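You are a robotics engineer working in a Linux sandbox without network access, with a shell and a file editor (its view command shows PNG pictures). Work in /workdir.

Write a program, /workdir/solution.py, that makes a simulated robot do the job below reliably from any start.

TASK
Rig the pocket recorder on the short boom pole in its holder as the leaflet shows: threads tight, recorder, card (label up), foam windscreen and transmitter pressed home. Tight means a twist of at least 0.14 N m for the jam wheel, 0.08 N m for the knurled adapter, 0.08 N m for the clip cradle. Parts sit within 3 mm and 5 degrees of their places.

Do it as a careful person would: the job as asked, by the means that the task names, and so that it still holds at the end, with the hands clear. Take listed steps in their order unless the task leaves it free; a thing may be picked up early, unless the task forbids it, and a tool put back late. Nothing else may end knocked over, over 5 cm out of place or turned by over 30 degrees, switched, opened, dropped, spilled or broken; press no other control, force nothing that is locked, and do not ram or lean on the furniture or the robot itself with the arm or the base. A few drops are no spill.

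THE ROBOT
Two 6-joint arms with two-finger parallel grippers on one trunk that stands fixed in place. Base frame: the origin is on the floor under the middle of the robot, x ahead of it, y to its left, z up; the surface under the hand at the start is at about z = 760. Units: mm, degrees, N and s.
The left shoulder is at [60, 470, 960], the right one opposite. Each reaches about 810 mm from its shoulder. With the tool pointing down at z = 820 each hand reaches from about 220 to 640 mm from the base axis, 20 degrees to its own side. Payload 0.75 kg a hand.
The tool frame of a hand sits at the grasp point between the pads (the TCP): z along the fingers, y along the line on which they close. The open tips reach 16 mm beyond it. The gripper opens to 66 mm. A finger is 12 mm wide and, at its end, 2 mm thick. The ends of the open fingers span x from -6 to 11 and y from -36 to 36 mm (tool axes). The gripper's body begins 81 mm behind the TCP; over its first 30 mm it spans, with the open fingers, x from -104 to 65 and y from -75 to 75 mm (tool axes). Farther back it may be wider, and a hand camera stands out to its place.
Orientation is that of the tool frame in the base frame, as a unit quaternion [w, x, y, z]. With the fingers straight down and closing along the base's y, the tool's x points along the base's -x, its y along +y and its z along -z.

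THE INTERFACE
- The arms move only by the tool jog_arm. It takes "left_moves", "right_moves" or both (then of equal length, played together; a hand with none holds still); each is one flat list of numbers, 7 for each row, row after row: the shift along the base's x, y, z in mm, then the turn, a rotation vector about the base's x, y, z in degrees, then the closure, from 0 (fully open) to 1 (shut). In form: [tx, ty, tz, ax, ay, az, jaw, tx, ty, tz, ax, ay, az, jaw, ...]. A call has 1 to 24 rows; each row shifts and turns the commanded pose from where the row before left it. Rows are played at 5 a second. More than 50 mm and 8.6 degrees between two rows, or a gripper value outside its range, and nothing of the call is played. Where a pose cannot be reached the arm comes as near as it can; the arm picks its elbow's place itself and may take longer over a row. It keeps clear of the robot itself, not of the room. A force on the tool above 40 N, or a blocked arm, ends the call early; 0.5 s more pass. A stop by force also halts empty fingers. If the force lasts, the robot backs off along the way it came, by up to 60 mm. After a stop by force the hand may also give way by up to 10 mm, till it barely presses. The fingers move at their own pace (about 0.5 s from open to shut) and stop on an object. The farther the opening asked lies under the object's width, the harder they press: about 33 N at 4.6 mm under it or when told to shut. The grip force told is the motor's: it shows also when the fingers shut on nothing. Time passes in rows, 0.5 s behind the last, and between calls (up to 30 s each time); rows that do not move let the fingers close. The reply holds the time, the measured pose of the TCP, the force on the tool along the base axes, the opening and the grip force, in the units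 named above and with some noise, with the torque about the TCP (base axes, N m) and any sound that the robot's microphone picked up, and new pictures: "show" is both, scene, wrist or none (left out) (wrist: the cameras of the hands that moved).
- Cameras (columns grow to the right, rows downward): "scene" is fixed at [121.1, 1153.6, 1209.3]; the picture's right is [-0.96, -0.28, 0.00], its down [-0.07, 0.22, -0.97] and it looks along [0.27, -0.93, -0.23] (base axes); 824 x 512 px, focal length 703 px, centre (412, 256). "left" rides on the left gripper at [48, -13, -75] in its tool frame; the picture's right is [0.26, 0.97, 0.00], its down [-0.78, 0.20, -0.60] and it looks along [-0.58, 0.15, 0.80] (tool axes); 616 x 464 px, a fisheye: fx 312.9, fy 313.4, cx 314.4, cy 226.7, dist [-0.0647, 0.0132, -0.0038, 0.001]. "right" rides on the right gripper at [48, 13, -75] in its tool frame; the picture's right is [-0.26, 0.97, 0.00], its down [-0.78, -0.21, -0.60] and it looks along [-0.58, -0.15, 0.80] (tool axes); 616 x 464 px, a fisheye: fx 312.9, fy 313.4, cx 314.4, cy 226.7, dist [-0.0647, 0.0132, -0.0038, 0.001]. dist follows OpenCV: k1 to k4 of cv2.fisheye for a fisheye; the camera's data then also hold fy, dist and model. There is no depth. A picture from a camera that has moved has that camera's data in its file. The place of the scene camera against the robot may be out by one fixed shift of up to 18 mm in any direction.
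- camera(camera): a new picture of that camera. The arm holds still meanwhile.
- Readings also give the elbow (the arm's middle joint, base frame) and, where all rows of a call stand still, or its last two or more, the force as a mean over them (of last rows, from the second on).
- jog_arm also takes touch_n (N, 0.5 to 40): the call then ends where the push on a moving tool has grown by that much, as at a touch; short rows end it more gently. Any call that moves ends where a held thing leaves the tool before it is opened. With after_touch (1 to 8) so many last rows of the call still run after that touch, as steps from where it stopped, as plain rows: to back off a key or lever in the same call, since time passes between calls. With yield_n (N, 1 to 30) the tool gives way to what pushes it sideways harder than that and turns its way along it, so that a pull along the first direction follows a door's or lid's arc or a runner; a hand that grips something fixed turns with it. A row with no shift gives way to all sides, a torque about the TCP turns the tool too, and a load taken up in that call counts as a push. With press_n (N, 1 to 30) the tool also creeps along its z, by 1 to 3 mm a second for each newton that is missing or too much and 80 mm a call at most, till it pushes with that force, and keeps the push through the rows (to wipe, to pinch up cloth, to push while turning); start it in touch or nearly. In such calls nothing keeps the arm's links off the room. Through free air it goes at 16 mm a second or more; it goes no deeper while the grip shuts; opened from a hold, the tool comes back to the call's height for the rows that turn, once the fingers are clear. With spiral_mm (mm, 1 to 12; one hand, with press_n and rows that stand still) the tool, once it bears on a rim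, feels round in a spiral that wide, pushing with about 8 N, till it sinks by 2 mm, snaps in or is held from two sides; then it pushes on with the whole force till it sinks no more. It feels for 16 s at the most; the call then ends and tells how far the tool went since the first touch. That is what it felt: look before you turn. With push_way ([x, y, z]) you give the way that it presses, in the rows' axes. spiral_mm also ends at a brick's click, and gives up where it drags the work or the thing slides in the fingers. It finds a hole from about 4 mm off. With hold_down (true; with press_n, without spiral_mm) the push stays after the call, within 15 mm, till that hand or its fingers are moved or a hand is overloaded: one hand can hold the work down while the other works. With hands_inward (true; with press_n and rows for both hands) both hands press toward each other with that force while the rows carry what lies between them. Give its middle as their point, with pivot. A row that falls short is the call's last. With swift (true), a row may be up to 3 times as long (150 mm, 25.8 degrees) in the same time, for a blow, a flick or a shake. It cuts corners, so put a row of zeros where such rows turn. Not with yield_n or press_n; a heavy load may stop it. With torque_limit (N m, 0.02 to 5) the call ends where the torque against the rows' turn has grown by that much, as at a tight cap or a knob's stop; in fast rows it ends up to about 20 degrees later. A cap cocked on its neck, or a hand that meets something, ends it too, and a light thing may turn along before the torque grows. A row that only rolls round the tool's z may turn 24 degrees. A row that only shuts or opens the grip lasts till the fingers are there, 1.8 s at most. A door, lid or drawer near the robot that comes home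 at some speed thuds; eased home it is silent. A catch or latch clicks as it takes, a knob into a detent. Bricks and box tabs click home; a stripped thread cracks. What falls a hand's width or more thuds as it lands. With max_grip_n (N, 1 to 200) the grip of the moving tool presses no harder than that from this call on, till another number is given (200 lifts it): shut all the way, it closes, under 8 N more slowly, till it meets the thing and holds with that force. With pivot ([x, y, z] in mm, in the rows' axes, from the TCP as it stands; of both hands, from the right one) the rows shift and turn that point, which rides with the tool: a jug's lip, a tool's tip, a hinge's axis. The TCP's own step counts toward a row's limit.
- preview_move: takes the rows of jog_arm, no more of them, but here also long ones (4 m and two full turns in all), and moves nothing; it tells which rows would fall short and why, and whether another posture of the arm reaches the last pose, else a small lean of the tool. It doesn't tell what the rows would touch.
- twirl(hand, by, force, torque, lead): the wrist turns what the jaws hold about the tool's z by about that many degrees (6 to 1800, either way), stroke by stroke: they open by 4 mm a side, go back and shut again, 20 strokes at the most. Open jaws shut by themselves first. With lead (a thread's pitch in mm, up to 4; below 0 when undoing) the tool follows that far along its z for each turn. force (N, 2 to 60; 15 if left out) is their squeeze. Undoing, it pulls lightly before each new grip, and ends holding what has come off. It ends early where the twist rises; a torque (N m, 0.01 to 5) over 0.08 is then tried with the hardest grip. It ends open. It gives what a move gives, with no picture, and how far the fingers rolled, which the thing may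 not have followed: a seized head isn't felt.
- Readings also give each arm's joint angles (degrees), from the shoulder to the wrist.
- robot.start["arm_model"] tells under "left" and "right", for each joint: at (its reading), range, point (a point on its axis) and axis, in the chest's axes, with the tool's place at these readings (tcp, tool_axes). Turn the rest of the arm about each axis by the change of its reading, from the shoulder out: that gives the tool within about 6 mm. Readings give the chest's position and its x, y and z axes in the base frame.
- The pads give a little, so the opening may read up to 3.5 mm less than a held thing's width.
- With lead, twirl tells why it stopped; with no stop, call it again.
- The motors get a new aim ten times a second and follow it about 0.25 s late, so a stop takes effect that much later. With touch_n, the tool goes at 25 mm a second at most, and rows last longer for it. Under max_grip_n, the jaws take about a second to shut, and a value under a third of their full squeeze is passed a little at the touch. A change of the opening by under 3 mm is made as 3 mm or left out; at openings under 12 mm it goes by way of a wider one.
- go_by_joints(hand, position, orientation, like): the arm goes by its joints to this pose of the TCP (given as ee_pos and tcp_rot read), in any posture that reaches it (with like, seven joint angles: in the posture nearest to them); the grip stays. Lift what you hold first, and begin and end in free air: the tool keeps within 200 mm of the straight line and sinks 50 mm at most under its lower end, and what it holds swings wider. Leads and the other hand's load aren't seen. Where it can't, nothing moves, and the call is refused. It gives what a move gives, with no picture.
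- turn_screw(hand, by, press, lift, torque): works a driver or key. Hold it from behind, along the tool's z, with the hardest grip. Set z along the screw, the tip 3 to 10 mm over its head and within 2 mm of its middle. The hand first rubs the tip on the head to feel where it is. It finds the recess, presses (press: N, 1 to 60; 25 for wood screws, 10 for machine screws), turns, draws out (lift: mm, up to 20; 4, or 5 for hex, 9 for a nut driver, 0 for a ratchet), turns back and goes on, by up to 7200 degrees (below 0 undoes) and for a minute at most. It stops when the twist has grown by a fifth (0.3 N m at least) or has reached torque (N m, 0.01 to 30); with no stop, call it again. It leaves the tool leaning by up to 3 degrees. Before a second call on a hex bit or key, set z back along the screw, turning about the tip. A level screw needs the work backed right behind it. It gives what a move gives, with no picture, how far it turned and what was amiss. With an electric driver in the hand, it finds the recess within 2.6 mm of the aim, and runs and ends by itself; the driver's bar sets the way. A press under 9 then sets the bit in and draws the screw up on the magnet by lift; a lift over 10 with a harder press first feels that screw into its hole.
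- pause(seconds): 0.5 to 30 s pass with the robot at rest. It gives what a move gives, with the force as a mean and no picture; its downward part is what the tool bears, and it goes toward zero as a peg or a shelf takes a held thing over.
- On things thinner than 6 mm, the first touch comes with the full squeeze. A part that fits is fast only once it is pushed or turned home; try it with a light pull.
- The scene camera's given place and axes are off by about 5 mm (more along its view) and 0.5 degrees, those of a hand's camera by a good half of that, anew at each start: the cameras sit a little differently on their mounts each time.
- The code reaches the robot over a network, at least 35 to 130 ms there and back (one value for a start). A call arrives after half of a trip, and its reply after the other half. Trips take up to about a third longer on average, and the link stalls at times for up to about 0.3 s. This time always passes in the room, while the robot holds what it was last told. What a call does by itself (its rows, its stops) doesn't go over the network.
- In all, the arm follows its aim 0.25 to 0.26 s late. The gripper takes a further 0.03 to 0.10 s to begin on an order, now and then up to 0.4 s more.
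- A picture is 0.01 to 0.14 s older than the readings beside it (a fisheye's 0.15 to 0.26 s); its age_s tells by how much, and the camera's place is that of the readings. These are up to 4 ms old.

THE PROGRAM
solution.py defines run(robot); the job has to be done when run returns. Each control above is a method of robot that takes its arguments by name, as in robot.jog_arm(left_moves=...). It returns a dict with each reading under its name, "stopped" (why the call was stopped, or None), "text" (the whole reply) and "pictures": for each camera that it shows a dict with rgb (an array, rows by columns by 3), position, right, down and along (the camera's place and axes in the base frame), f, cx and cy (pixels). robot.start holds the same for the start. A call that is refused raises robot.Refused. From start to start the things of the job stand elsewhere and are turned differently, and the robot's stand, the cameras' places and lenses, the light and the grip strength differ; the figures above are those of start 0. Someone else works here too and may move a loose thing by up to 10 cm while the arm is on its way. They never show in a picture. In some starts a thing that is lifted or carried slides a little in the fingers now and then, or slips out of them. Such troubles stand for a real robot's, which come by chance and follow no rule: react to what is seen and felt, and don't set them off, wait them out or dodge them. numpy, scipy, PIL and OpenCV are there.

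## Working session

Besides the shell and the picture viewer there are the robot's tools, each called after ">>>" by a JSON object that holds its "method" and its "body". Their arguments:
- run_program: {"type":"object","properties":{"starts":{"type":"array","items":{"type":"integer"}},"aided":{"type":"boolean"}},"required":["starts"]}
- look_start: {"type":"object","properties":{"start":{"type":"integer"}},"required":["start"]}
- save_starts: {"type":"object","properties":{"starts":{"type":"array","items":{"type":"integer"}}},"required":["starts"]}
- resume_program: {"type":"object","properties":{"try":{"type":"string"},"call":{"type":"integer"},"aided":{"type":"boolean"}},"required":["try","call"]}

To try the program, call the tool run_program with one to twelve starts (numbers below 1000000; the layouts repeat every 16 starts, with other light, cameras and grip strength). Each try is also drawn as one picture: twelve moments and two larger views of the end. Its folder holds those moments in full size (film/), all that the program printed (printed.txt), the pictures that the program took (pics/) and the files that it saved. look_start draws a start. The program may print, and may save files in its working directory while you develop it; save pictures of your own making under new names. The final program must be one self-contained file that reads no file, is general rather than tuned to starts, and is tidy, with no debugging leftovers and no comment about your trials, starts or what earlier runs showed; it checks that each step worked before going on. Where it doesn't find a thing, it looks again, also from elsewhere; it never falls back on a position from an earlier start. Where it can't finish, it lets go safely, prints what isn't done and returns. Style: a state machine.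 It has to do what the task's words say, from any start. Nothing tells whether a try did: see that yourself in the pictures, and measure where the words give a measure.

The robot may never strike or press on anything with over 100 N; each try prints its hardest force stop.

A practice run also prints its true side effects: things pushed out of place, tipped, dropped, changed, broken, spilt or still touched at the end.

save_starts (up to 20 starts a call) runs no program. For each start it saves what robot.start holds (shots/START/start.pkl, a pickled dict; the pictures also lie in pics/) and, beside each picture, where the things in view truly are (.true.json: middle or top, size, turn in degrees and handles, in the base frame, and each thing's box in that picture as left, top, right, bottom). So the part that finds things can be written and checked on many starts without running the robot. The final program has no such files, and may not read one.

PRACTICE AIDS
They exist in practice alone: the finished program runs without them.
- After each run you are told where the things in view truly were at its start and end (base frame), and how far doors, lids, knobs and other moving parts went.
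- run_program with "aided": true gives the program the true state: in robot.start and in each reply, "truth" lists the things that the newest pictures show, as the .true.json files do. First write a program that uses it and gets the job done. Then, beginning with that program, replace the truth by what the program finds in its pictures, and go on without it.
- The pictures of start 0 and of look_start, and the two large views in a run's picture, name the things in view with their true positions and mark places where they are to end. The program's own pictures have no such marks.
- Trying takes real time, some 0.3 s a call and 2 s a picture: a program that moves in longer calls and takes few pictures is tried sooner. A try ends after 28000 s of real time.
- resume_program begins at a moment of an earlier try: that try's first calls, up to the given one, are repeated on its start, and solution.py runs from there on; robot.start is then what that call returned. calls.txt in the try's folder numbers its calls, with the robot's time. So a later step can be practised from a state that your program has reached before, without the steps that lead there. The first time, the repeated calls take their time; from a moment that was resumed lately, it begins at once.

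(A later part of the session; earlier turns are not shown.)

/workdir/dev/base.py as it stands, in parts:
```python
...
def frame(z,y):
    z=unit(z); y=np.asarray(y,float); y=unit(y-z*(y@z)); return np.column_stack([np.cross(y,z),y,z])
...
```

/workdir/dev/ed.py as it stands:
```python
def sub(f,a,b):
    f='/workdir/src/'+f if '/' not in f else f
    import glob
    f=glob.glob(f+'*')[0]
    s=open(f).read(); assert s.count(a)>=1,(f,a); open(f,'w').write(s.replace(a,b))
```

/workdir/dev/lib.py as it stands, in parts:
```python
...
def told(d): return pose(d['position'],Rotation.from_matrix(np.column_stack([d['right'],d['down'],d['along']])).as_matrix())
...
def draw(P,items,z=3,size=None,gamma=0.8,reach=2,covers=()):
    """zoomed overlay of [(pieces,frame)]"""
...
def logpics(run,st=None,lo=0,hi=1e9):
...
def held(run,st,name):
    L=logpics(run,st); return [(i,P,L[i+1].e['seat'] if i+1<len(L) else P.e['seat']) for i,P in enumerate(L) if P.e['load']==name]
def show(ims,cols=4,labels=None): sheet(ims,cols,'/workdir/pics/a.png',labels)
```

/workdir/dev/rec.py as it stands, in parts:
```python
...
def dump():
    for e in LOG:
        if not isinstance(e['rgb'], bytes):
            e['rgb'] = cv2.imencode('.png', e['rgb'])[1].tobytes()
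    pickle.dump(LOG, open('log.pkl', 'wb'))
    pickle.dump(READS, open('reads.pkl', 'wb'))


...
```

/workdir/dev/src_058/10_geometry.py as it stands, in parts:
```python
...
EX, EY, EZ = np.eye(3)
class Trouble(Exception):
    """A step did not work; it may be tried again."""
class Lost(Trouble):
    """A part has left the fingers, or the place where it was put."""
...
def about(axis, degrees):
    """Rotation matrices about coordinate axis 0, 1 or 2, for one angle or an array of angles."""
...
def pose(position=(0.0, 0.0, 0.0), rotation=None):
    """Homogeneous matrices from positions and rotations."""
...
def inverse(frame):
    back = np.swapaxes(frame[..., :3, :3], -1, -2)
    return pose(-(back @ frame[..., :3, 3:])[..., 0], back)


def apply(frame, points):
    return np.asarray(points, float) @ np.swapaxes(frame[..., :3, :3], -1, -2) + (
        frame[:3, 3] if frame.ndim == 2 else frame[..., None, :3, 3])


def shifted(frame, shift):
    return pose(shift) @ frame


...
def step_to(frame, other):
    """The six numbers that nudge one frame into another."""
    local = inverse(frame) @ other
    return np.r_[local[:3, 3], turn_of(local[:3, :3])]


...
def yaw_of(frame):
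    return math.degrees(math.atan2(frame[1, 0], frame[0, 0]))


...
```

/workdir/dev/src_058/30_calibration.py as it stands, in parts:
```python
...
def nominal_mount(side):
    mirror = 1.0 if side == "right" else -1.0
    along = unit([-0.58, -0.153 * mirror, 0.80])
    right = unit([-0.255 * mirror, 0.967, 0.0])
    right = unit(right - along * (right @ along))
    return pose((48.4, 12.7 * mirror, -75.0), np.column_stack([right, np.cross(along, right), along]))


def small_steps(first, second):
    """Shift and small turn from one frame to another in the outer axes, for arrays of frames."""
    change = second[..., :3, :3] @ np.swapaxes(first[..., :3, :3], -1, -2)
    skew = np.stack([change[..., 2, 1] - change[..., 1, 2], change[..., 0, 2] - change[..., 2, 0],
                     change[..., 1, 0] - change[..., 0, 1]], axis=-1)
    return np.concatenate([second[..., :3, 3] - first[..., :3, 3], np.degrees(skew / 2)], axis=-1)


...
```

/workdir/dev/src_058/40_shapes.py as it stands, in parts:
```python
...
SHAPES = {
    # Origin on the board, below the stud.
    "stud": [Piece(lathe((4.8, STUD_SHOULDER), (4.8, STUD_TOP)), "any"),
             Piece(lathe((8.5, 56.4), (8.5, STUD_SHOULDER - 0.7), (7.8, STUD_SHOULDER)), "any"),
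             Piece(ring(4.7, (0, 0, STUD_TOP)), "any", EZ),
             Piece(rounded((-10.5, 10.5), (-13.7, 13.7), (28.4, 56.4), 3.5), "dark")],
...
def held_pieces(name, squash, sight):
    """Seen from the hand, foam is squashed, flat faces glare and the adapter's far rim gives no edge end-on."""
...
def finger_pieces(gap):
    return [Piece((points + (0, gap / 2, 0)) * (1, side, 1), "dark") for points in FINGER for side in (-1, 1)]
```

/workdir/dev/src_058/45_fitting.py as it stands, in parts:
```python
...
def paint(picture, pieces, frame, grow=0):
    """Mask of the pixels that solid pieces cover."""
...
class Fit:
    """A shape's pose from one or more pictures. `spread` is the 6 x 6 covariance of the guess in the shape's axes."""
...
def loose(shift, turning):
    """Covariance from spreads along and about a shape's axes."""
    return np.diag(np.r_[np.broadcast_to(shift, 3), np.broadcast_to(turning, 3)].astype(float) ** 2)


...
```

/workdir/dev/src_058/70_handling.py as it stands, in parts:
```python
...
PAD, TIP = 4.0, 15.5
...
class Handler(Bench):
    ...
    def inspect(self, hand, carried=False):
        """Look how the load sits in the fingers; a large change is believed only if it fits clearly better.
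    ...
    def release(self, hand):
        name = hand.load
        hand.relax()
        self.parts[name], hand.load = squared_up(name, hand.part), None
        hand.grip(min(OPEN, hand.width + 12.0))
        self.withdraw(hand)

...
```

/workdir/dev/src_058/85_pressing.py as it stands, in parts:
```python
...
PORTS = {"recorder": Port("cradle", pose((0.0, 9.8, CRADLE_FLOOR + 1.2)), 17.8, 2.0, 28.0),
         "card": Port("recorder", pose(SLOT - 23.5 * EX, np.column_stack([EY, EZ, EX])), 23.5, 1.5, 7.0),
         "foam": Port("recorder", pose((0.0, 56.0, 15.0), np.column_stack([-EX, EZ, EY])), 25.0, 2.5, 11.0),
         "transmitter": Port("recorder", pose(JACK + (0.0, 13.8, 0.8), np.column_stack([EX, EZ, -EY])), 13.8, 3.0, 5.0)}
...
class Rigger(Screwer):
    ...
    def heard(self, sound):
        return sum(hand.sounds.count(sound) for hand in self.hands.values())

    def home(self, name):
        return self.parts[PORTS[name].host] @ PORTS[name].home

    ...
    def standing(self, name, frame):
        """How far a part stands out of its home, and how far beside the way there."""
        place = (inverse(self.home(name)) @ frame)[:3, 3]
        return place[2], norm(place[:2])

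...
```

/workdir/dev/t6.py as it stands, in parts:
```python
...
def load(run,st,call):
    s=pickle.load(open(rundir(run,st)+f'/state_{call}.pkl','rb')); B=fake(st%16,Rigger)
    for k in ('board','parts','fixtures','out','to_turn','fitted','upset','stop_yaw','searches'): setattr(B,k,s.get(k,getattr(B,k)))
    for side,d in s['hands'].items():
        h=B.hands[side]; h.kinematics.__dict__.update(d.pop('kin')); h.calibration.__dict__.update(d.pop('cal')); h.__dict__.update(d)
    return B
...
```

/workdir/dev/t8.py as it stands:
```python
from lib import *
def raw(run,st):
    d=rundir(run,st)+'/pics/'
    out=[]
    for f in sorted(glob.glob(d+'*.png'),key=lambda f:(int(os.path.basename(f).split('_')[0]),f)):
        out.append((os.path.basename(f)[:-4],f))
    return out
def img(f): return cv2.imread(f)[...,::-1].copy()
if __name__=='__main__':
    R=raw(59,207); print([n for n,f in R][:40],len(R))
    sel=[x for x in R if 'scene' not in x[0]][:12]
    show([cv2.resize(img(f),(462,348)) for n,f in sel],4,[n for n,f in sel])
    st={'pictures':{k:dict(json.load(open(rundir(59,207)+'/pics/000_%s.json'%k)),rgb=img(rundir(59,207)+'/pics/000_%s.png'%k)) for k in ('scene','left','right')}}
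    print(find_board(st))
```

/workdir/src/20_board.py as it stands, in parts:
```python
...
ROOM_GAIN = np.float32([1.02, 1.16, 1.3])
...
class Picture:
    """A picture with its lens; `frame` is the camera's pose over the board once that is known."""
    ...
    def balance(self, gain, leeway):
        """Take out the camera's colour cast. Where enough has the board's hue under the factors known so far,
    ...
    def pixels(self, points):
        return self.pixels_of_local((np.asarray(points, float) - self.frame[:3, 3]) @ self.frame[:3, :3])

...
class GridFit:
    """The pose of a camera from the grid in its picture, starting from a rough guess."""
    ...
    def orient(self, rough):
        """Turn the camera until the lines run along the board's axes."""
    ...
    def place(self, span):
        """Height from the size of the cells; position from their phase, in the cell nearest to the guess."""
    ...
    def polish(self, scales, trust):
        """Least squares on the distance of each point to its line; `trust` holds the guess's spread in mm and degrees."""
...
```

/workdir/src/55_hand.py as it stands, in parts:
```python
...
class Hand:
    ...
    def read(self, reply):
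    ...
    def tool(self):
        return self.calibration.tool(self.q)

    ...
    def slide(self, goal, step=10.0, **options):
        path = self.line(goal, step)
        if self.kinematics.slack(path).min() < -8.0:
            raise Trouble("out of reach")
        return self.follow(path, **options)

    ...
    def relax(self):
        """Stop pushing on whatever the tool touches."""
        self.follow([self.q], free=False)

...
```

```bash
cd /workdir/dev; python v3.py card 57 58; echo; python v3.py foam 58
```

```text
100 1029 old 17.8 new [ 0.5  0.  18.3] q 0.53 seen 0.41 18.3/26 18.9/25 23.4/8 29.2/14
101 892 old 16.8 new [-0.1  0.3 16.9] q 0.55 seen 0.46 16.9/32 18.5/32 20.1/31 24.2/-2
102 710 old 17.3 new [ 0.2  0.1 16.7] q 0.57 seen 0.41 16.7/30 17.3/27 22.3/8 27.3/5
104 745 old 15.5 new [ 0.2 -0.4 15.3] q 0.59 seen 0.37 15.3/29 16.2/26 24.8/19 25.8/25
105 741 old 17.5 new [ 0.8 -0.3 18.1] q 0.54 seen 0.46 18.1/29 19.2/28 23.4/19 27.9/23
106 744 old 17.7 new [ 0.  -0.1 18.2] q 0.64 seen 0.40 18.2/41 18.7/38 23.1/27 23.7/22
107 734 old 18.5 new [-0.4  0.5 19.1] q 0.51 seen 0.43 19.1/24 19.8/23 24.4/13 29.3/16
108 837 old 19.2 new [ 2.  -1.  21.3] q 0.49 seen 0.45 20.2/19 21.3/22 23.1/11 29.7/-6
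109 745 old 19.0 new [ 0.6 -0.3 18.6] q 0.57 seen 0.45 18.6/34 19.3/29 27.5/21 28.4/27
110 891 old 19.4 new [-0.   0.5 20.6] q 0.58 seen 0.43 20.1/33 20.6/34 21.1/30 29.4/20
99 699 old 17.8 new [ 0.7 -0.3 17.4] q 0.51 seen 0.44 17.4/24 18.5/21 27.3/9 28.5/17
111 717 old 17.7 new [ 0.2 -0.3 18.7] q 0.53 seen 0.43 18.1/27 18.7/27 27.0/10 27.7/12
112 840 old 16.4 new [ 0.   0.2 16.6] q 0.62 seen 0.44 16.6/41 17.0/40 21.6/25 22.4/23
113 806 old 15.2 new [-0.1 -0.  16.8] q 0.50 seen 0.39 15.9/19 16.8/20 21.8/9 22.6/8
114 1032 old 16.6 new [-0.2  0.8 18.7] q 0.57 seen 0.37 17.0/22 18.7/28 20.1/28 25.9/13
115 697 old 17.6 new [ 0.7 -0.  17.6] q 0.58 seen 0.42 17.6/34 18.0/33 22.6/20 27.4/16
116 793 old 16.4 new [-1.8  1.5 19.5] q 0.60 seen 0.39 18.0/32 19.5/33 21.0/32 22.9/26
117 1040 old 16.4 new [-1.6  1.  17.1] q 0.60 seen 0.38 17.1/34 18.5/34 26.1/6 26.9/15
118 729 old 19.1 new [ 0.8 -0.3 19.3] q 0.49 seen 0.43 19.3/21 20.5/21 24.9/15 29.3/21
119 758 old 16.5 new [ 0.  -0.  17.5] q 0.52 seen 0.44 17.5/27 18.5/24 22.4/12 26.2/4
120 749 old 18.5 new [-0.2  0.6 26.5] q 0.45 seen 0.43 18.0/8 20.8/6 24.9/13 26.5/13
121 736 old 17.7 new [ 1.4  0.8 18.7] q 0.51 seen 0.40 18.7/21 19.3/21 22.6/9 25.7/2
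122 707 old 16.5 new [ 0.8 -0.4 17.3] q 0.57 seen 0.41 17.3/33 18.2/31 18.9/26 26.0/24

111 806 old 17.9 new [-0.7 -0.6 18.2] q 0.50 seen 0.19 18.2/21 20.7/3 23.0/-16 25.6/-21
112 914 old 19.6 new [ 0.1  1.3 20.4] q 0.66 seen 0.17 20.4/39 22.8/9 24.9/-10 26.8/-15
113 874 old 16.1 new [ 0.5  2.1 16.7] q 0.63 seen 0.18 16.7/34 18.8/8 21.2/-13 24.5/-13
114 1107 old 17.3 new [ 0.9  3.9 17.9] q 0.61 seen 0.18 17.9/33 19.8/5 22.0/-16 25.8/-14
115 765 old 16.4 new [-0.6  0.5 16.4] q 0.59 seen 0.20 16.4/37 18.9/2 21.2/-10 25.2/-18
116 875 old 16.9 new [ 0.5  2.6 17.2] q 0.59 seen 0.21 17.2/37 19.0/7 21.6/-23 26.1/-19
117 1279 old 18.3 new [-0.6  1.3 18.8] q 0.50 seen 0.33 18.8/28 21.6/12 21.8/11 26.4/-27
118 795 old 21.1 new [-0.4  0.2 21.1] q 0.63 seen 0.14 21.1/29 23.7/1 26.2/-11 29.8/-11
119 833 old 14.8 new [-0.5  1.1 15.2] q 0.62 seen 0.22 15.2/47 17.4/9 20.0/-20 23.3/-27
120 857 old 15.1 new [-0.4  1.8 15. ] q 0.47 seen 0.49 14.7/29 15.0/30 18.5/-2 24.5/-28
121 848 old 17.0 new [ 0.5  1.8 18.6] q 0.56 seen 0.20 18.5/29 18.6/29 22.8/-19 25.5/-19
122 775 old 13.1 new [-0.7 -0.1 12.9] q 0.55 seen 0.21 12.9/31 15.6/-0 17.6/-20 21.4/-19
```

```bash
cd /workdir/dev; cat > v4.py <<'EOF'
from t8 import *
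import re
def cases(name,runs):
  for run in runs:
    for d in sorted(glob.glob('/workdir/runs/%03d_start*'%run)):
        st=int(d.split('start')[1])
        if not os.path.exists(d+'/log.pkl'): continue
        cps=[(int(m[1]),m[2]) for m in re.finditer(r'CHECKPOINT (\d+) (.*)',open(d+'/notes.txt').read())]
        for (c0,s0),(c1,s1) in zip(cps,cps[1:]):
            if s0.startswith('set') and s0.endswith(name) and s1.startswith('press') and c1>c0+5:
                S=pickle.load(open(d+'/state_%d.pkl'%c1,'rb'))
                L=[P for P in logpics(run,st,c0,c1) if P.e['load']==name]
                if L: yield st,c1,L,S['hands'][L[-1].e['side']]['seat'],S['parts']
if __name__=='__main__':
    C=[]
    for st,c,L,seat,parts in cases('transmitter',(56,57,58)):
        for P in L[-2:]: P.soft=P.soft.astype(np.float16); P.e={k:v for k,v in P.e.items() if k!='rgb'}
        C.append((st,c,L[-2:],seat,parts))
    pickle.dump(C,open('/tmp/tx.pkl','wb'))
    ims=[];lab=[]
    for st,c,L,seat,parts in C:
        P=L[-1]; F=P.tool@seat; px=P.pixels(apply(F,[(0,0,0),(0,0,13.8)])); m=px.mean(0).astype(int)
        im=cv2.resize(P.rgb[max(0,m[1]-40):m[1]+40,m[0]-40:m[0]+40],(200,200),interpolation=cv2.INTER_CUBIC)
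        t=((px[0]-m+40+.5)*2.5).astype(int); cv2.circle(im,tuple(map(int,t)),2,(255,0,255),-1)
        ims.append(im); lab.append('%d %d %.1f'%(st,c,(inverse(parts['recorder']@PORTS['transmitter'].home)@F)[2,3]))
    show(ims,7,lab)
EOF
python v4.py
```

```text
(no output)
```

View /workdir/pics/a.png

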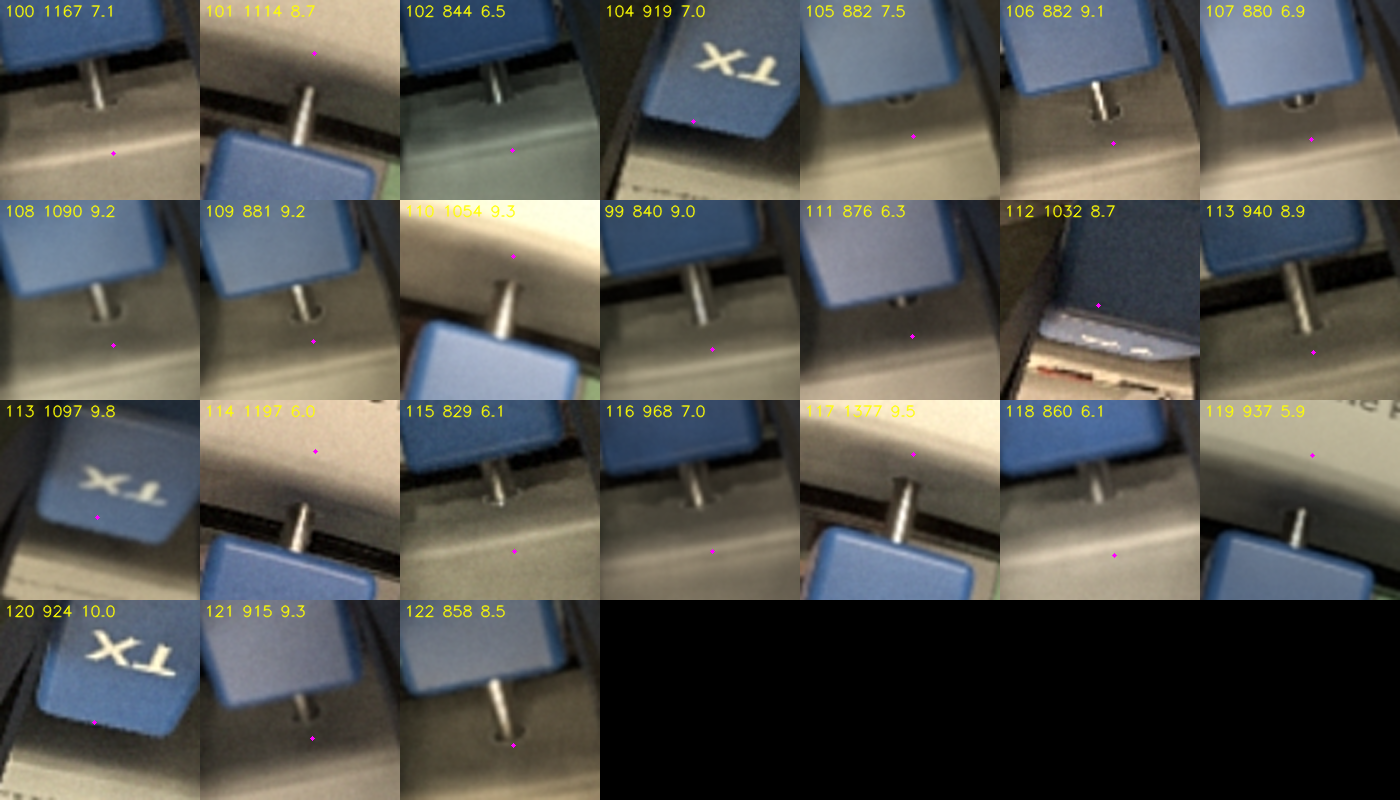

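```bash
cd /workdir/dev; cat > v5.py <<'EOF'
from t8 import *
D=dict(raw(59,204)); b=np.array([413,-200,771.])
REC=pose((72.3,-9.6,131.8),about(2,180.0))
ims=[];lab=[]
for n in ('1010_right','1013_right','1033_right','1036_right','1041_right','1053_right','1089_right','1092_right'):
    d=dict(json.load(open(D[n][:-4]+'.json')),rgb=img(D[n])); P=Picture(d); P.frame=told(d); P.frame[:3,3]-=b
    P.balance(ROOM_GAIN,0.16); tool=P.frame@inverse(nominal_mount('right'))
    G=GridFit(P,P.frame); G.orient(True); G.place(15.); s=G.polish((3,2,1.2,.8,.6,.6),(10.,5.))
    off=small_steps(P.frame,G.frame); P.frame=G.frame
    fit=max((Fit([P],SHAPES['recorder'],shifted(REC,(x,y,0)),loose((2,2,1),(0.5,0.5,2)),(14,10,7,5,3,2,2)) for x in(-3,0,3) for y in(-8,-4,0,4)),key=lambda f:f.support)
    print(n,s,off,'cam',P.frame[:3,3],'rec',fit.frame[:3,3],round(yaw_of(fit.frame),1),round(fit.quality,2),round(fit.seen,2))
    ims.append(draw(P,[(SHAPES['recorder'],fit.frame)])); lab.append(n)
show(ims,4,lab)
EOF
python v5.py; for s in 100 101 102 104 105 106 108 109 110 99; do grep -A14 "CHECKPOINT.*press the transmitter" ../runs/057_start$s/notes.txt | grep "^press" | awk '{printf "%s:%s ",$2,$4}'; echo " $s"; done; for s in 111 112 113 114 117 120 121 122; do grep -A14 "CHECKPOINT.*press the transmitter" ../runs/058_start$s/notes.txt | grep "^press" | awk '{printf "%s:%s ",$2,$4}'; echo " $s"; done
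```

```text
1010_right 1039 [ 0.96  5.48  1.28 -3.66 -2.68  2.17] cam [ 34.86   3.88 261.98] rec [ 71.56  -8.43 133.2 ] -179.5 0.69 0.52
1013_right 1550 [-3.03  4.63 -2.18 -3.76 -1.34  2.89] cam [ -19.33 -105.27  263.52] rec [ 71.11  -9.33 133.42] -179.7 0.62 0.39
1033_right 1064 [-2.82  6.02 -5.7  -3.65 -2.66  1.65] cam [ 82.28 125.12 249.4 ] rec [ 71.85  -9.92 132.05] -179.3 0.59 1.0
1036_right 1051 [-3.41  5.91 -5.51 -3.7  -2.72  1.77] cam [ 81.59 114.61 243.79] rec [ 71.61  -9.47 132.78] -179.5 0.58 1.0
1041_right 1044 [-3.12  5.55 -4.81 -3.65 -2.77  1.68] cam [ 83.58 112.45 249.39] rec [ 71.71  -9.55 132.92] -179.6 0.58 1.0
1053_right 1059 [-3.29  5.6  -5.44 -3.69 -2.6   1.73] cam [ 86.81  97.6  248.86] rec [ 72.45 -10.44 133.45] 179.9 0.55 1.0
1089_right 734 [-0.36  5.63 -0.81 -3.99 -0.94  1.98] cam [  40.34 -117.07  272.79] rec [ 72.57  -9.16 132.96] -179.4 0.68 1.0
1092_right 1160 [-0.3  -7.82  4.19 -2.94 -2.65  2.83] cam [-30.8  -45.02 268.59] rec [ 71.92  -3.8  132.91] -179.8 0.22 1.0
1.5:5.9 1.5:5.7 2.5:4.8 2.5:4.8 3.5:4.5 4.5:3.9  100
1.5:8.2 2.5:5.9 2.5:5.9 3.5:5.8 4.5:5.8  101
1.5:5.8 1.5:5.6 2.5:5.1 3.5:5.0 4.5:4.6  102
1.5:6.6 2.5:6.4 3.5:5.8 4.5:5.2  104
1.5:7.7 2.5:7.3 3.5:6.6 4.5:6.2  105
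1.5:6.7 1.5:6.5 2.5:6.0 3.5:5.6 4.5:5.1  106
1.5:9.1 2.5:6.7 2.5:5.6 2.5:5.5 3.5:5.3 4.5:4.9  108
1.5:9.1 2.5:6.8 2.5:5.5 2.5:5.2 3.5:5.2 4.5:5.1  109
1.5:9.2 2.5:7.9 2.5:5.5 2.5:4.9 3.5:4.7 4.5:4.4  110
1.5:6.6 1.5:6.4 2.5:5.8 3.5:4.9 3.5:4.8 4.5:4.8  99
1.5:6.0 2.5:5.8 3.5:5.1 4.5:5.0  111
1.5:7.7 1.5:7.4 2.5:6.8 3.5:6.7 4.5:6.4  112
1.5:8.9 2.5:7.9 2.5:8.3 3.5:7.9 4.5:7.8 1.5:6.8 1.5:6.1 2.5:4.9 2.5:4.1 2.5:4.0 3.5:3.7 4.5:3.4  113
1.5:5.9 2.5:6.0 3.5:5.5 4.5:4.8 4.5:4.0 4.5:3.8  114
1.5:9.3 2.5:6.1 2.5:5.7 3.5:5.3 4.5:4.6 4.5:4.3  117
1.5:9.6 2.5:7.2 2.5:6.5 2.5:6.2 3.5:6.1 4.5:5.0 4.5:5.0  120
1.5:9.4 2.5:7.0 2.5:6.5 3.5:6.2 4.5:6.0  121
1.5:6.9 1.5:6.2 1.5:6.1 2.5:3.7 2.5:3.2 3.5:2.1 3.5:2.1 4.5:1.8  122
```

View /workdir/pics/a.png

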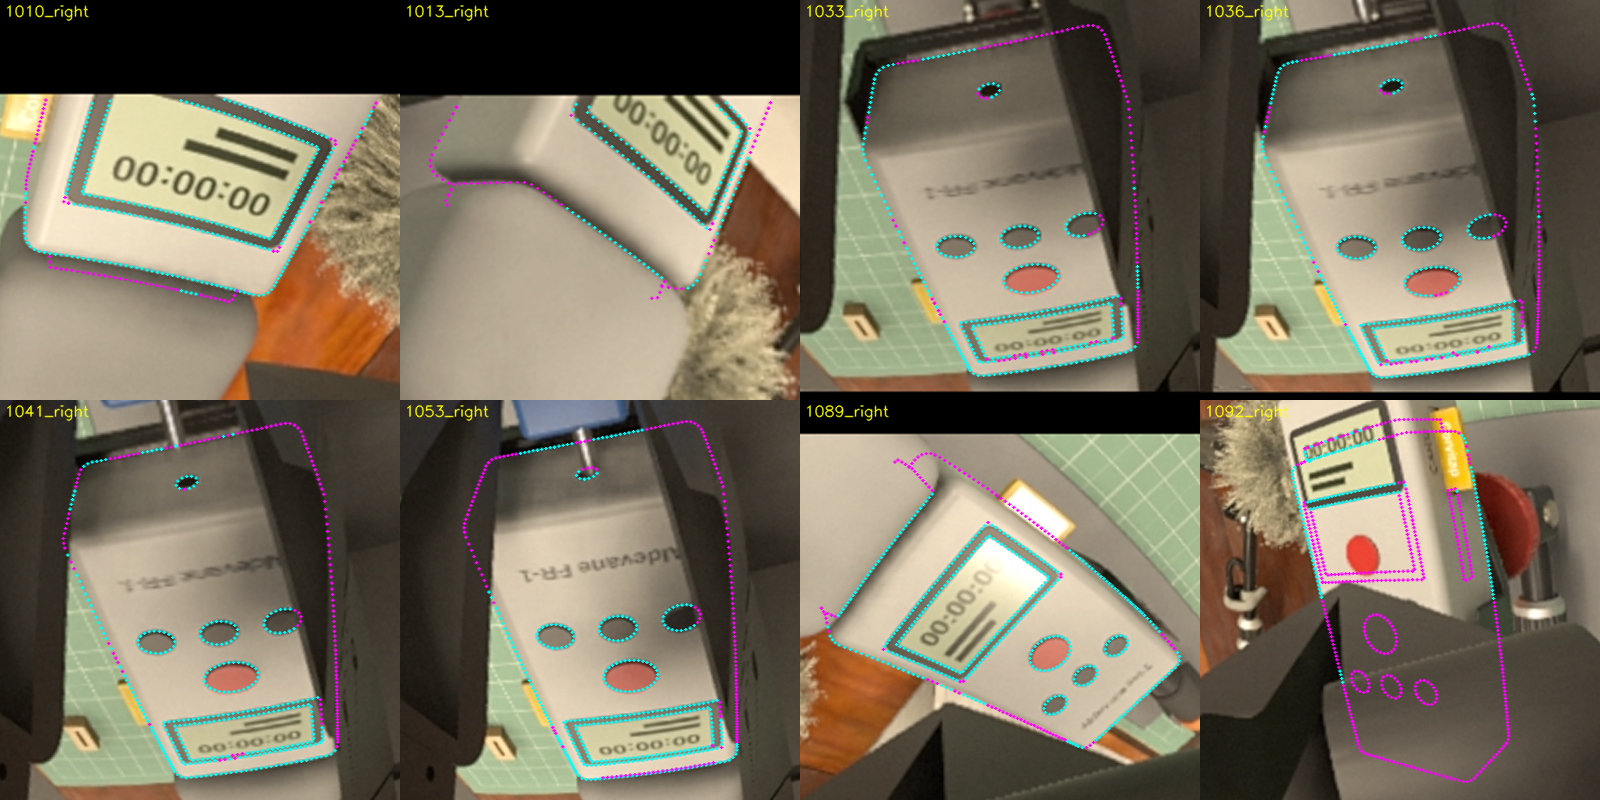

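```bash
cd /workdir/dev; cat > v6.py <<'EOF'
from t8 import *
D=dict(raw(59,204)); b=np.array([413,-200,771.])
REC=pose((71.7,-9.5,132.8),about(2,180.4)); HOME=REC@PORTS['transmitter'].home
ims=[];lab=[]
for n,out in (('1029_right',None),('1033_right',39.8),('1036_right',29.8),('1041_right',27),('1053_right',13)):
    d=dict(json.load(open(D[n][:-4]+'.json')),rgb=img(D[n])); P=Picture(d); P.frame=told(d); P.frame[:3,3]-=b
    P.balance(ROOM_GAIN,0.16)
    G=GridFit(P,P.frame); G.orient(True); G.place(15.); s=G.polish((3,2,1.2,.8,.6,.6),(10.,5.)); P.frame=G.frame
    tool=P.frame@inverse(nominal_mount('right')); P.hidden=paint(P,finger_pieces(18.9),tool,3)
    if out is None: P0,tool0=P,tool; continue
    pieces=held_pieces('transmitter',0,EZ)
    fits=[Fit([P],pieces,HOME@pose((x,y,out+z)),loose(2.,3.),(14,10,7,5,3,2,2)) for x in(-2,2) for y in(-4,0,4) for z in(-4,0,4)]
    fits.sort(key=lambda f:-f.quality)
    for f in fits[:3]: print(n,step_to(HOME,f.frame),round(f.quality,2),round(f.seen,2),'seat',(inverse(tool)@f.frame)[:3,3],(inverse(tool)@f.frame)[:3,2], 'pad in part',apply(inverse(f.frame)@tool,[PAD,0,TIP-3]))
    ims.append(draw(P,[(pieces,fits[0].frame)])); lab.append(n)
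show(ims,4,lab)
EOF
python v6.py
```

```text
1033_right [ 0.28  0.89 38.49 -0.72 -0.32 -1.42] 0.71 0.7 seat [-29.32  -1.6    4.03] [0.97 0.01 0.25] pad in part [-1.33 -0.03 34.39]
1033_right [ 0.33  0.46 38.46 -1.39 -0.4  -1.34] 0.71 0.7 seat [-29.46  -1.66   4.44] [0.97 0.01 0.23] pad in part [-1.34  0.   34.43]
1033_right [ 0.28  0.91 38.49 -0.68 -0.31 -1.41] 0.71 0.7 seat [-29.31  -1.59   4.01] [0.97 0.01 0.25] pad in part [-1.33 -0.03 34.38]
1036_right [ 1.9  -4.04 27.62 -0.29  0.09  0.11] 0.7 0.7 seat [-29.17  -1.53   3.76] [0.97 0.01 0.25] pad in part [-1.33 -0.19 34.31]
1036_right [ 1.88 -4.04 27.49  0.39  0.24 -0.43] 0.7 0.7 seat [-29.29  -1.51   3.72] [0.97 0.   0.26] pad in part [-1.4   0.2  34.43]
1036_right [ 1.88 -4.   27.51  0.37  0.24 -0.39] 0.7 0.7 seat [-29.26  -1.5    3.69] [0.97 0.   0.26] pad in part [-1.4   0.16 34.42]
1041_right [-0.88  2.89 23.53  2.2   0.1  -1.96] 0.71 0.69 seat [-29.24  -1.36   3.34] [0.96 0.   0.27] pad in part [-1.36  0.23 34.48]
1041_right [-0.87  2.8  23.52  2.11  0.1  -2.  ] 0.71 0.69 seat [-29.27  -1.37   3.42] [0.96 0.   0.27] pad in part [-1.37  0.26 34.49]
1041_right [-0.79  2.35 23.45  1.47 -0.02 -1.92] 0.7 0.69 seat [-29.44  -1.46   3.84] [0.97 0.   0.26] pad in part [-1.38  0.33 34.54]
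1053_right [-2.73  1.26 11.82  0.39  0.34 -0.57] 0.66 0.69 seat [-28.97  -1.18   2.93] [ 0.96 -0.    0.27] pad in part [-1.25 -0.21 34.33]
1053_right [-2.66  0.57 11.81 -0.84  0.2  -0.21] 0.66 0.7 seat [-29.16  -1.25   3.6 ] [0.97 0.   0.25] pad in part [-1.23 -0.25 34.34]
1053_right [-2.56  0.49 11.8  -0.99  0.07 -0.2 ] 0.65 0.69 seat [-29.19  -1.35   3.67] [0.97 0.   0.25] pad in part [-1.26 -0.26 34.35]
```

View /workdir/pics/a.png

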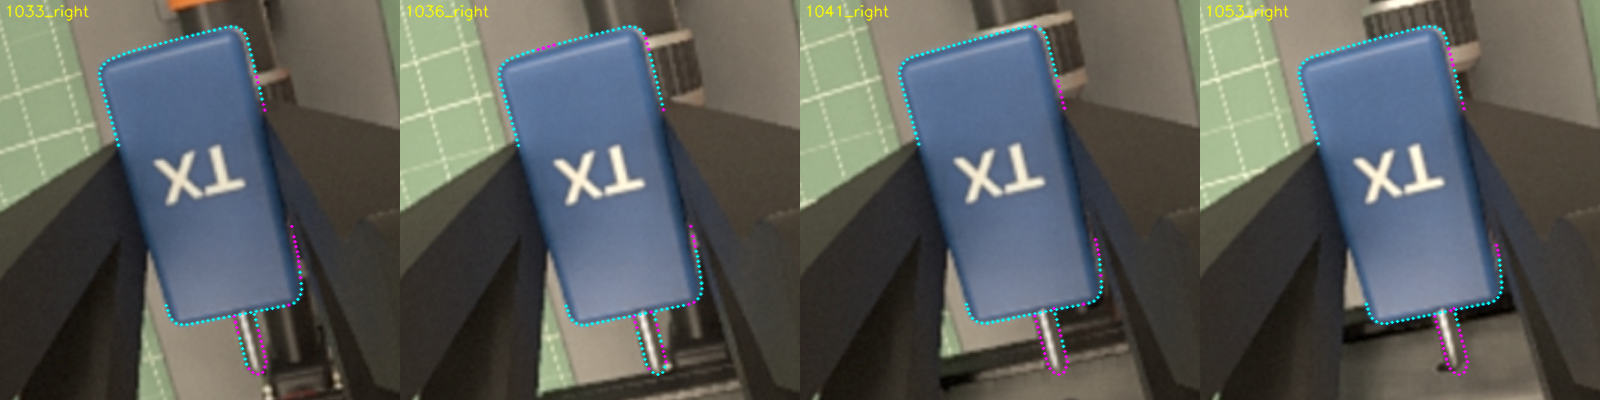

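```bash
cd /workdir/dev; cat > e.py <<'EOF'
from ed import sub
sub('85','''    """Where a part sits on its host, how far it goes in along its -z, the push that starts it, and the hardest push
    that the host stands without being held."""

    def __init__(self, host, home, depth, touch, force):
        self.host, self.home, self.depth, self.touch, self.force = host, home, depth, touch, force
''','''    """Where a part sits on its host, how far it goes in along its -z, how far out it stands at most once it is caught,
    the push that starts it, and the hardest push that the host stands without being held."""

    def __init__(self, host, home, depth, caught, touch, force):
        self.host, self.home, self.depth, self.caught, self.touch, self.force = host, home, depth, caught, touch, force
''')
sub('85','17.8, 2.0, 28.0)','17.8, 13.8, 2.0, 28.0)')
sub('85','23.5, 1.5, 7.0)','23.5, 19.5, 1.5, 7.0)')
sub('85','25.0, 2.5, 11.0)','25.0, 21.0, 2.5, 11.0)')
sub('85','13.8, 3.0, 5.0)','13.8, 7.3, 3.0, 5.0)')
sub('85','''            if out < port.depth - 4.0:
                self.inspect(hand)
                out, beside = self.standing(name, hand.part)
                if out < port.depth - 3.0:''','''            if out < port.caught:
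                self.inspect(hand)
                out, beside = self.standing(name, hand.part)
                if out < port.caught + 1.0:''')
sub('85','''            self.jostled = True
            hand.relax()
            hand.slide(shifted(hand.tool, (self.standing(hand.load, hand.part)[0] - depth - 12.0) * way), 4.0, free=False)
        raise Trouble("the %s did not go into its place" % hand.load)
''','''            self.back_out(hand)
        raise Trouble("the %s did not go into its place" % hand.load)

    def back_out(self, hand):
        """Draw the load clear of its port again."""
        length = PORTS[hand.load].depth + 12.0 - self.standing(hand.load, hand.part)[0]
        self.jostled = True
        hand.relax()
        hand.slide(shifted(hand.tool, length * self.home(hand.load)[:3, 2]), 4.0, free=False)
''')
sub('85','''hand.seat[:3, 3])
                self.release(hand)
''','''hand.seat[:3, 3])
                if name == "transmitter" and self.heard("pop") > self.pops:
                    self.back_out(hand)
                    raise Lost("the recorder gave way to the plug")
                self.release(hand)
''')
EOF
python e.py; cat ../src/50_room.py; for s in 100 101 105 108 110; do grep -B16 "CHECKPOINT.*press the transmitter" ../runs/057_start$s/notes.txt | grep "^enter\|^near" | cut -c1-70; echo " $s"; done
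```

```text
# ----------------------------------------------------------------------------------------------------------------------
# What the arms must keep clear of
# ----------------------------------------------------------------------------------------------------------------------
BOUNDS = {"wheel": [((-24, 24), (-10, 10), (0, 9.5)), ((-10, 10), (-24, 24), (0, 9.5)), ((-19, 19), (-19, 19), (0, 9.5))],
          "adapter": [((-9, 9), (-9, 9), (0, 24))],
          "cradle": [((-29.5, 29.5), (-50, -16), (16, 39)), ((-26, 26), (-16, 15), (0, 20)),
                     ((-20, 20), (15, 46), (16, 20))],
          "recorder": [((-26, 26), (-55, 55), (0, 31)), ((-21, 21), (55, 82), (3, 27))],
          "card": [((-12, 12), (-1, 1), (0, 32))],
          "foam": [((-29, 29), (-21, 21), (0, 48))],
          "transmitter": [((-10, 10), (-8, 8), (14, 54)), ((-2, 2), (-2, 2), (0, 14))],
          "holder": [((-55, 55), (-54, 310), (0, 6.6)), ((-17, 17), (-14, 120), (0, 59)), ((-22, 22), (120, 376), (0, 62))],
          "stud": [((-8.5, 8.5), (-8.5, 8.5), (50, STUD_SHOULDER)), ((-5, 5), (-5, 5), (50, STUD_TOP))]}
# Where the holder and what it carries leave little room for a hand.
OVERHANG = [((-5, 5), (-40, 376), (0, 150))]


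def boxes_at(frame, spans):
    """Boxes as (frame of the middle, half sizes)."""
    return [(frame @ pose(np.mean(span, axis=1)), np.ptp(span, axis=1) / 2.0) for span in spans]


def fur_box(near_side):
    """The fur windscreen behind the board begins no nearer than a part that has rolled toward it."""
    return boxes_at(np.eye(4), [((near_side, 900), (-170, 55), (0, 100))])


def surroundings(board):
    """The things behind and beside the board, the leaning leaflet, and the robot's own stand."""
    return (boxes_at(np.eye(4), [((240, 900), (-2000, 2000), (0, 108)), ((115, 900), (-2000, -480), (0, 108)),
                                 ((135, 900), (500, 2000), (0, 30))])
            + boxes_at(pose((158, 0, TABLE_LEVEL), about(1, 25)), [((0, 400), (50, 580), (0, 305))])
            + boxes_at(pose(-board), [((-300, 190), (-700, 700), (0, 850)), ((-60, 170), (-580, -360), (0, 900)),
                                      ((-60, 170), (360, 580), (0, 900))]))


FLOORS = boxes_at(np.eye(4), [((-2000, 2000), (-2000, 2000), (-200, TABLE_LEVEL)),
                              np.c_[np.r_[-BOARD_HALF - 3.0, -200.0], np.r_[BOARD_HALF + 3.0, 0.0]]])


def hand_balls(gap):
    """Balls (x, y, z, radius) in the tool frame that enclose fingers, body and cameras."""
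    half = gap / 2
    fingers = [(0.3, half + 1, 14.5, 1.2), (7.7, half + 1, 14.5, 1.2), (-1, half + 3, 7, 2.7), (8, half + 3, 7, 2.7),
               (-2, half + 5, -1, 4.2), (8, half + 5, -1, 4.2), (-5, half + 8, -14, 6.5), (9, half + 8, -14, 6.5),
               (-10, half + 13, -32, 10), (10, half + 13, -32, 10), (-16, half + 17, -56, 13), (17, half + 16, -52, 13),
               (0, 58, -98, 22), (0, 25, -98, 24), (48, 12, -86, 19)]
    body = [(45, 0, -112, 24), (-82, 0, -104, 25), (-85, 0, -130, 30), (-45, 0, -115, 30), (0, 0, -140, 42),
            (0, 0, -200, 45)]
    return np.array(fingers + [(x, -y, z, r) for x, y, z, r in fingers] + body)


def load_balls(name, seat):
    """Small balls along the edges of a held part, in the tool frame."""
    points = np.vstack([corners(*((low, (low + high) / 2, high) for low, high in span)) for span in BOUNDS[name]])
    return np.c_[apply(seat, points), np.zeros(len(points))]


def clearance(points, radii, boxes):
    """Least gap between sets of balls (... x n x 3) and boxes."""
    columns = np.ascontiguousarray(points.reshape(-1, 3).T, np.float32)
    least = np.full(columns.shape[1], 1e3, np.float32)
    for frame, half in boxes:
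        back = inverse(frame).astype(np.float32)
        beyond = np.abs(back[:3, :3] @ columns + back[:3, 3:]) - half[:, None].astype(np.float32)
        gap = np.sqrt((np.maximum(beyond, 0.0) ** 2).sum(axis=0)) + np.minimum(beyond.max(axis=0), 0.0)
        least = np.minimum(least, gap)
    return (least.reshape(points.shape[:-1]) - radii).min(axis=-1)


def room_for(frames, balls, boxes):
    return clearance(apply(frames, balls[:, :3]), balls[:, 3], boxes)
near 1156 [-0.6 -1.2 18.7  1.7 -0.2 -0.3] F [ 1.5  2.8 -0.6] 18.8
enter 0 0 1157 [-1.7  2.2 14.2  3.2 -0.5 -0.4] F [-2.9 -4.5 -2.7] 18.8
enter 0 0 1158 [ 0.5 -2.5 14.1  3.2 -0.4  0.2] F [3.8 5.7 0.2] 18.8
enter 0.9 0 1159 [ 0.1 -1.8 13.5  3.3  0.  -0.2] F [-0.7 -1.6 -2.9] 18
enter 3 0 1160 [-0.6 -0.5 12.8  3.4 -0.4  0. ] F [-2.2  0.8 -3.2] 18.8
enter 3 0 1161 [-0.3 -0.2 12.5  3.4 -0.1  0.1] F [4.4 7.  1.1] 18.8
enter 3 1 1162 [-0.5 -0.6 12.2  3.2 -0.2  0.3] F [-2.3  1.7  0.5] 18.8
enter 3 2 1163 [-0.3 -0.4 10.7  3.3 -0.4  0.5] F [4.4 8.1 1. ] 18.8
enter 3 2 1164 [-0.1 -0.4  9.  -0.2 -0.3 -0.2] F [ 9.8 13.6  0.7] 18.8
 100
near 1102 [ 0.5  0.4 19.9  0.4  0.2 -0.2] F [-1.4  0.9 -0.7] 18.9
enter 0 0 1103 [ 0.3  0.5 13.5  2.4  0.3 -0.4] F [ 5.8 -2.1  1.2] 18.9
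enter 0 0 1104 [ 1.5  0.4 13.7  2.3  0.1 -0.2] F [-1.9  0.6 -0.9] 18.9
enter 0.9 0 1105 [ 0.   0.8 13.3  2.5  0.4 -0.5] F [ 2.  -0.9  0.4] 18
enter 3 0 1106 [ 0.3  0.8 12.5  2.5  0.3 -0.5] F [ 3.9 -0.3  0.5] 18.9
enter 3 0 1107 [ 0.4  0.9 12.6  2.4  0.3 -0.6] F [ 0.8  1.1 -0.9] 18.9
enter 3 1 1108 [ 0.4  0.9 12.5  2.3  0.2 -0.8] F [-0.8  1.7 -1.5] 18.9
enter 3 2 1109 [ 0.4  1.7 11.8  2.2  0.3 -0.9] F [-2.3  4.8 -1.1] 18.9
enter 3 2 1110 [ 0.   2.  10.3 -0.1  0.4 -0.4] F [-8.4  9.  -2.8] 18.9
enter 3 2 1111 [-0.1  1.9  9.2 -0.2  0.   0. ] F [-9.9 11.5 -1. ] 18.9
 101
near 871 [-0.3  2.  18.9  3.8  0.  -0.1] F [-2.3 -1.6 -2.5] 18.9
enter 0 0 872 [ 0.7  1.1 15.7  0.3 -0.8  4. ] F [ 1.   2.2 -1.4] 18.9
enter 0 0 873 [ 0.7  1.2 15.9  0.7  0.1  3.7] F [ 3.5  4.9 -0.5] 18.9
enter 0.9 0 874 [ 0.7  0.8 15.9  0.9 -0.1  3.4] F [4.8 6.9 0.7] 18.9
enter 3 0 875 [ 0.7  1.2 15.7  0.9 -0.1  3.4] F [-2.9  1.3 -3.8] 18.9
enter 3 1 876 [-0.7  3.5 12.9  1.3 -0.5  3. ] F [3.1 6.  2.2] 18.9
enter 3 1 877 [-1.1  3.5 11.8  1.  -0.2  3. ] F [5.9 8.3 4.5] 18.9
enter 3 1 878 [-0.7  4.  11.3  0.8 -0.3  3. ] F [-0.5  3.  -1.3] 18.9
enter 3 2 879 [-0.9  3.9  7.8 -0.2 -0.1  0. ] F [ 7.3  8.9 -0.2] 18.9
 105
near 1080 [ 0.5  1.  18.5  1.2 -0.1  0. ] F [ 2.4  1.7 -0.7] 18.9
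enter 0 0 1081 [ 0.3  0.8 13.   2.7  0.1 -0. ] F [ 1.3  0.4 -1.4] 18.9
enter 0 0 1082 [-0.1  1.  13.1  2.7  0.1 -0.2] F [ 3.5  3.8 -0.1] 18.9
enter 0.9 0 1083 [-0.4  1.3 11.9  3.  -0.1 -0.2] F [-0.3  0.  -1.1] 18
enter 0.9 0 1084 [ 0.1  1.6 11.9  3.  -0.1 -0.2] F [-3.9 -2.  -4.6] 18
enter 3 0 1085 [-0.5  1.  11.8  2.8 -0.2 -0.4] F [6.4 8.9 3.9] 18.9
enter 3 1 1086 [-0.2  0.9 10.3  3.  -0.  -0.4] F [8.6 7.2 4.1] 18.9
enter 3 1 1087 [-0.2  1.2  9.2 -0.2  0.2 -0.2] F [10.4 11.  -0.5] 18.9
 108
near 1044 [ 0.3 -1.  21.3  1.1  0.4 -0.3] F [ 5.8 -3.7  1. ] 18.7
enter 0 0 1045 [ 0.3 -0.3 15.   3.4  0.8 -0.3] F [ 4.  -2.9  1.4] 18.7
enter 0 0 1046 [ 1.  -0.8 15.6  3.2  0.6 -0.2] F [-5.   3.  -0.6] 18.7
enter 0.9 0 1047 [ 1.1  0.4 13.9  3.7  0.5 -0.3] F [-1.1  1.2 -0.7] 18
enter 0.9 0 1048 [ 0.2 -0.2 13.6  3.6  0.6 -0.7] F [ 1.1 -0.2  0.3] 18
enter 3 0 1049 [ 1.5 -0.4 12.7  3.6  0.4 -0.7] F [1.8 2.4 0. ] 18.7
enter 3 0 1050 [-0.1  0.2 11.1  3.8  0.8 -1.1] F [2.6 1.9 0.6] 18.7
enter 3 0 1051 [-0.2  0.3  9.3  0.  -0.1 -0.2] F [-7.8  9.   0.1] 18.7
 110
```

```bash
cd /workdir/dev; cat > e.py <<'EOF'
from ed import sub
sub('85','(1.4, (1.2,)), (1.4, ()))','(1.4, (1.2,)), (1.4, ()), (1.4, ()))')
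EOF
python e.py; cat t4.py | head -30; cat > v7.py <<'EOF'
from t8 import *
D=dict(raw(59,204))
show([img(D[n]) for n in ('1160_left','1163_left','1174_left','1177_left','1140_right','1143_right')],3)
EOF
python v7.py
```

```text
from lib import *
import sys
def rigged(st,upto):
    B=fake(st,Rigger); order=['wheel','adapter','cradle','recorder','card','foam','transmitter']
    for n in order[:order.index(upto)]:
        B.parts[n]=B.on_stud(THREADS[n].home,180) if n in THREADS else B.home(n)
    return B
def ways_of(B,name):
    if name in THREADS:
        thread=THREADS[name]
        steps = ((thread.rim + 25.0, 0.0), (thread.rim, 0.0), (thread.entry, FIRST_TURN / 2), (thread.entry, FIRST_TURN))
        yaws = [CRADLE_YAW] if name == "cradle" else np.arange(0.0, 360.0, 15.0)
        return np.array([[B.on_stud(z, yaw - turned) for z, turned in steps] for yaw in yaws]),()
    return np.array([[B.home(name) @ pose(out * EZ) for out in (PORTS[name].depth + 22.0, PORTS[name].depth, 0.0)]]),(PORTS[name].host,'cradle')
def chain(B,name):
    ways,without=ways_of(B,name); out=[]; t=time.time()
    for k in range(5):
        try: hand,grip,width,way,place=B.plan(name,ways,without)
        except Trouble as e: out.append('FAIL'); break
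        out.append('%s%d%s'%(hand.side[0],width,'!' if way is not None else '>'+str(place[2,:3].round().astype(int)).replace(' ','')))
        if way is not None: break
        B.parts[name]=squared_up(name,place)
    return ' '.join(out)+' (%.0fs)'%(time.time()-t)
if __name__=='__main__':
    rng=np.random.default_rng(0)
    for st in (0,1,2,3,4,7,8,9,10,12):
        out=[]
        for up in (EY,-EY):
            for k in range(2):
                B=rigged(st,'card'); B.upset.add('card'); p=B.parts['card'][:2,3]+(42,rng.uniform(-10,30))
```

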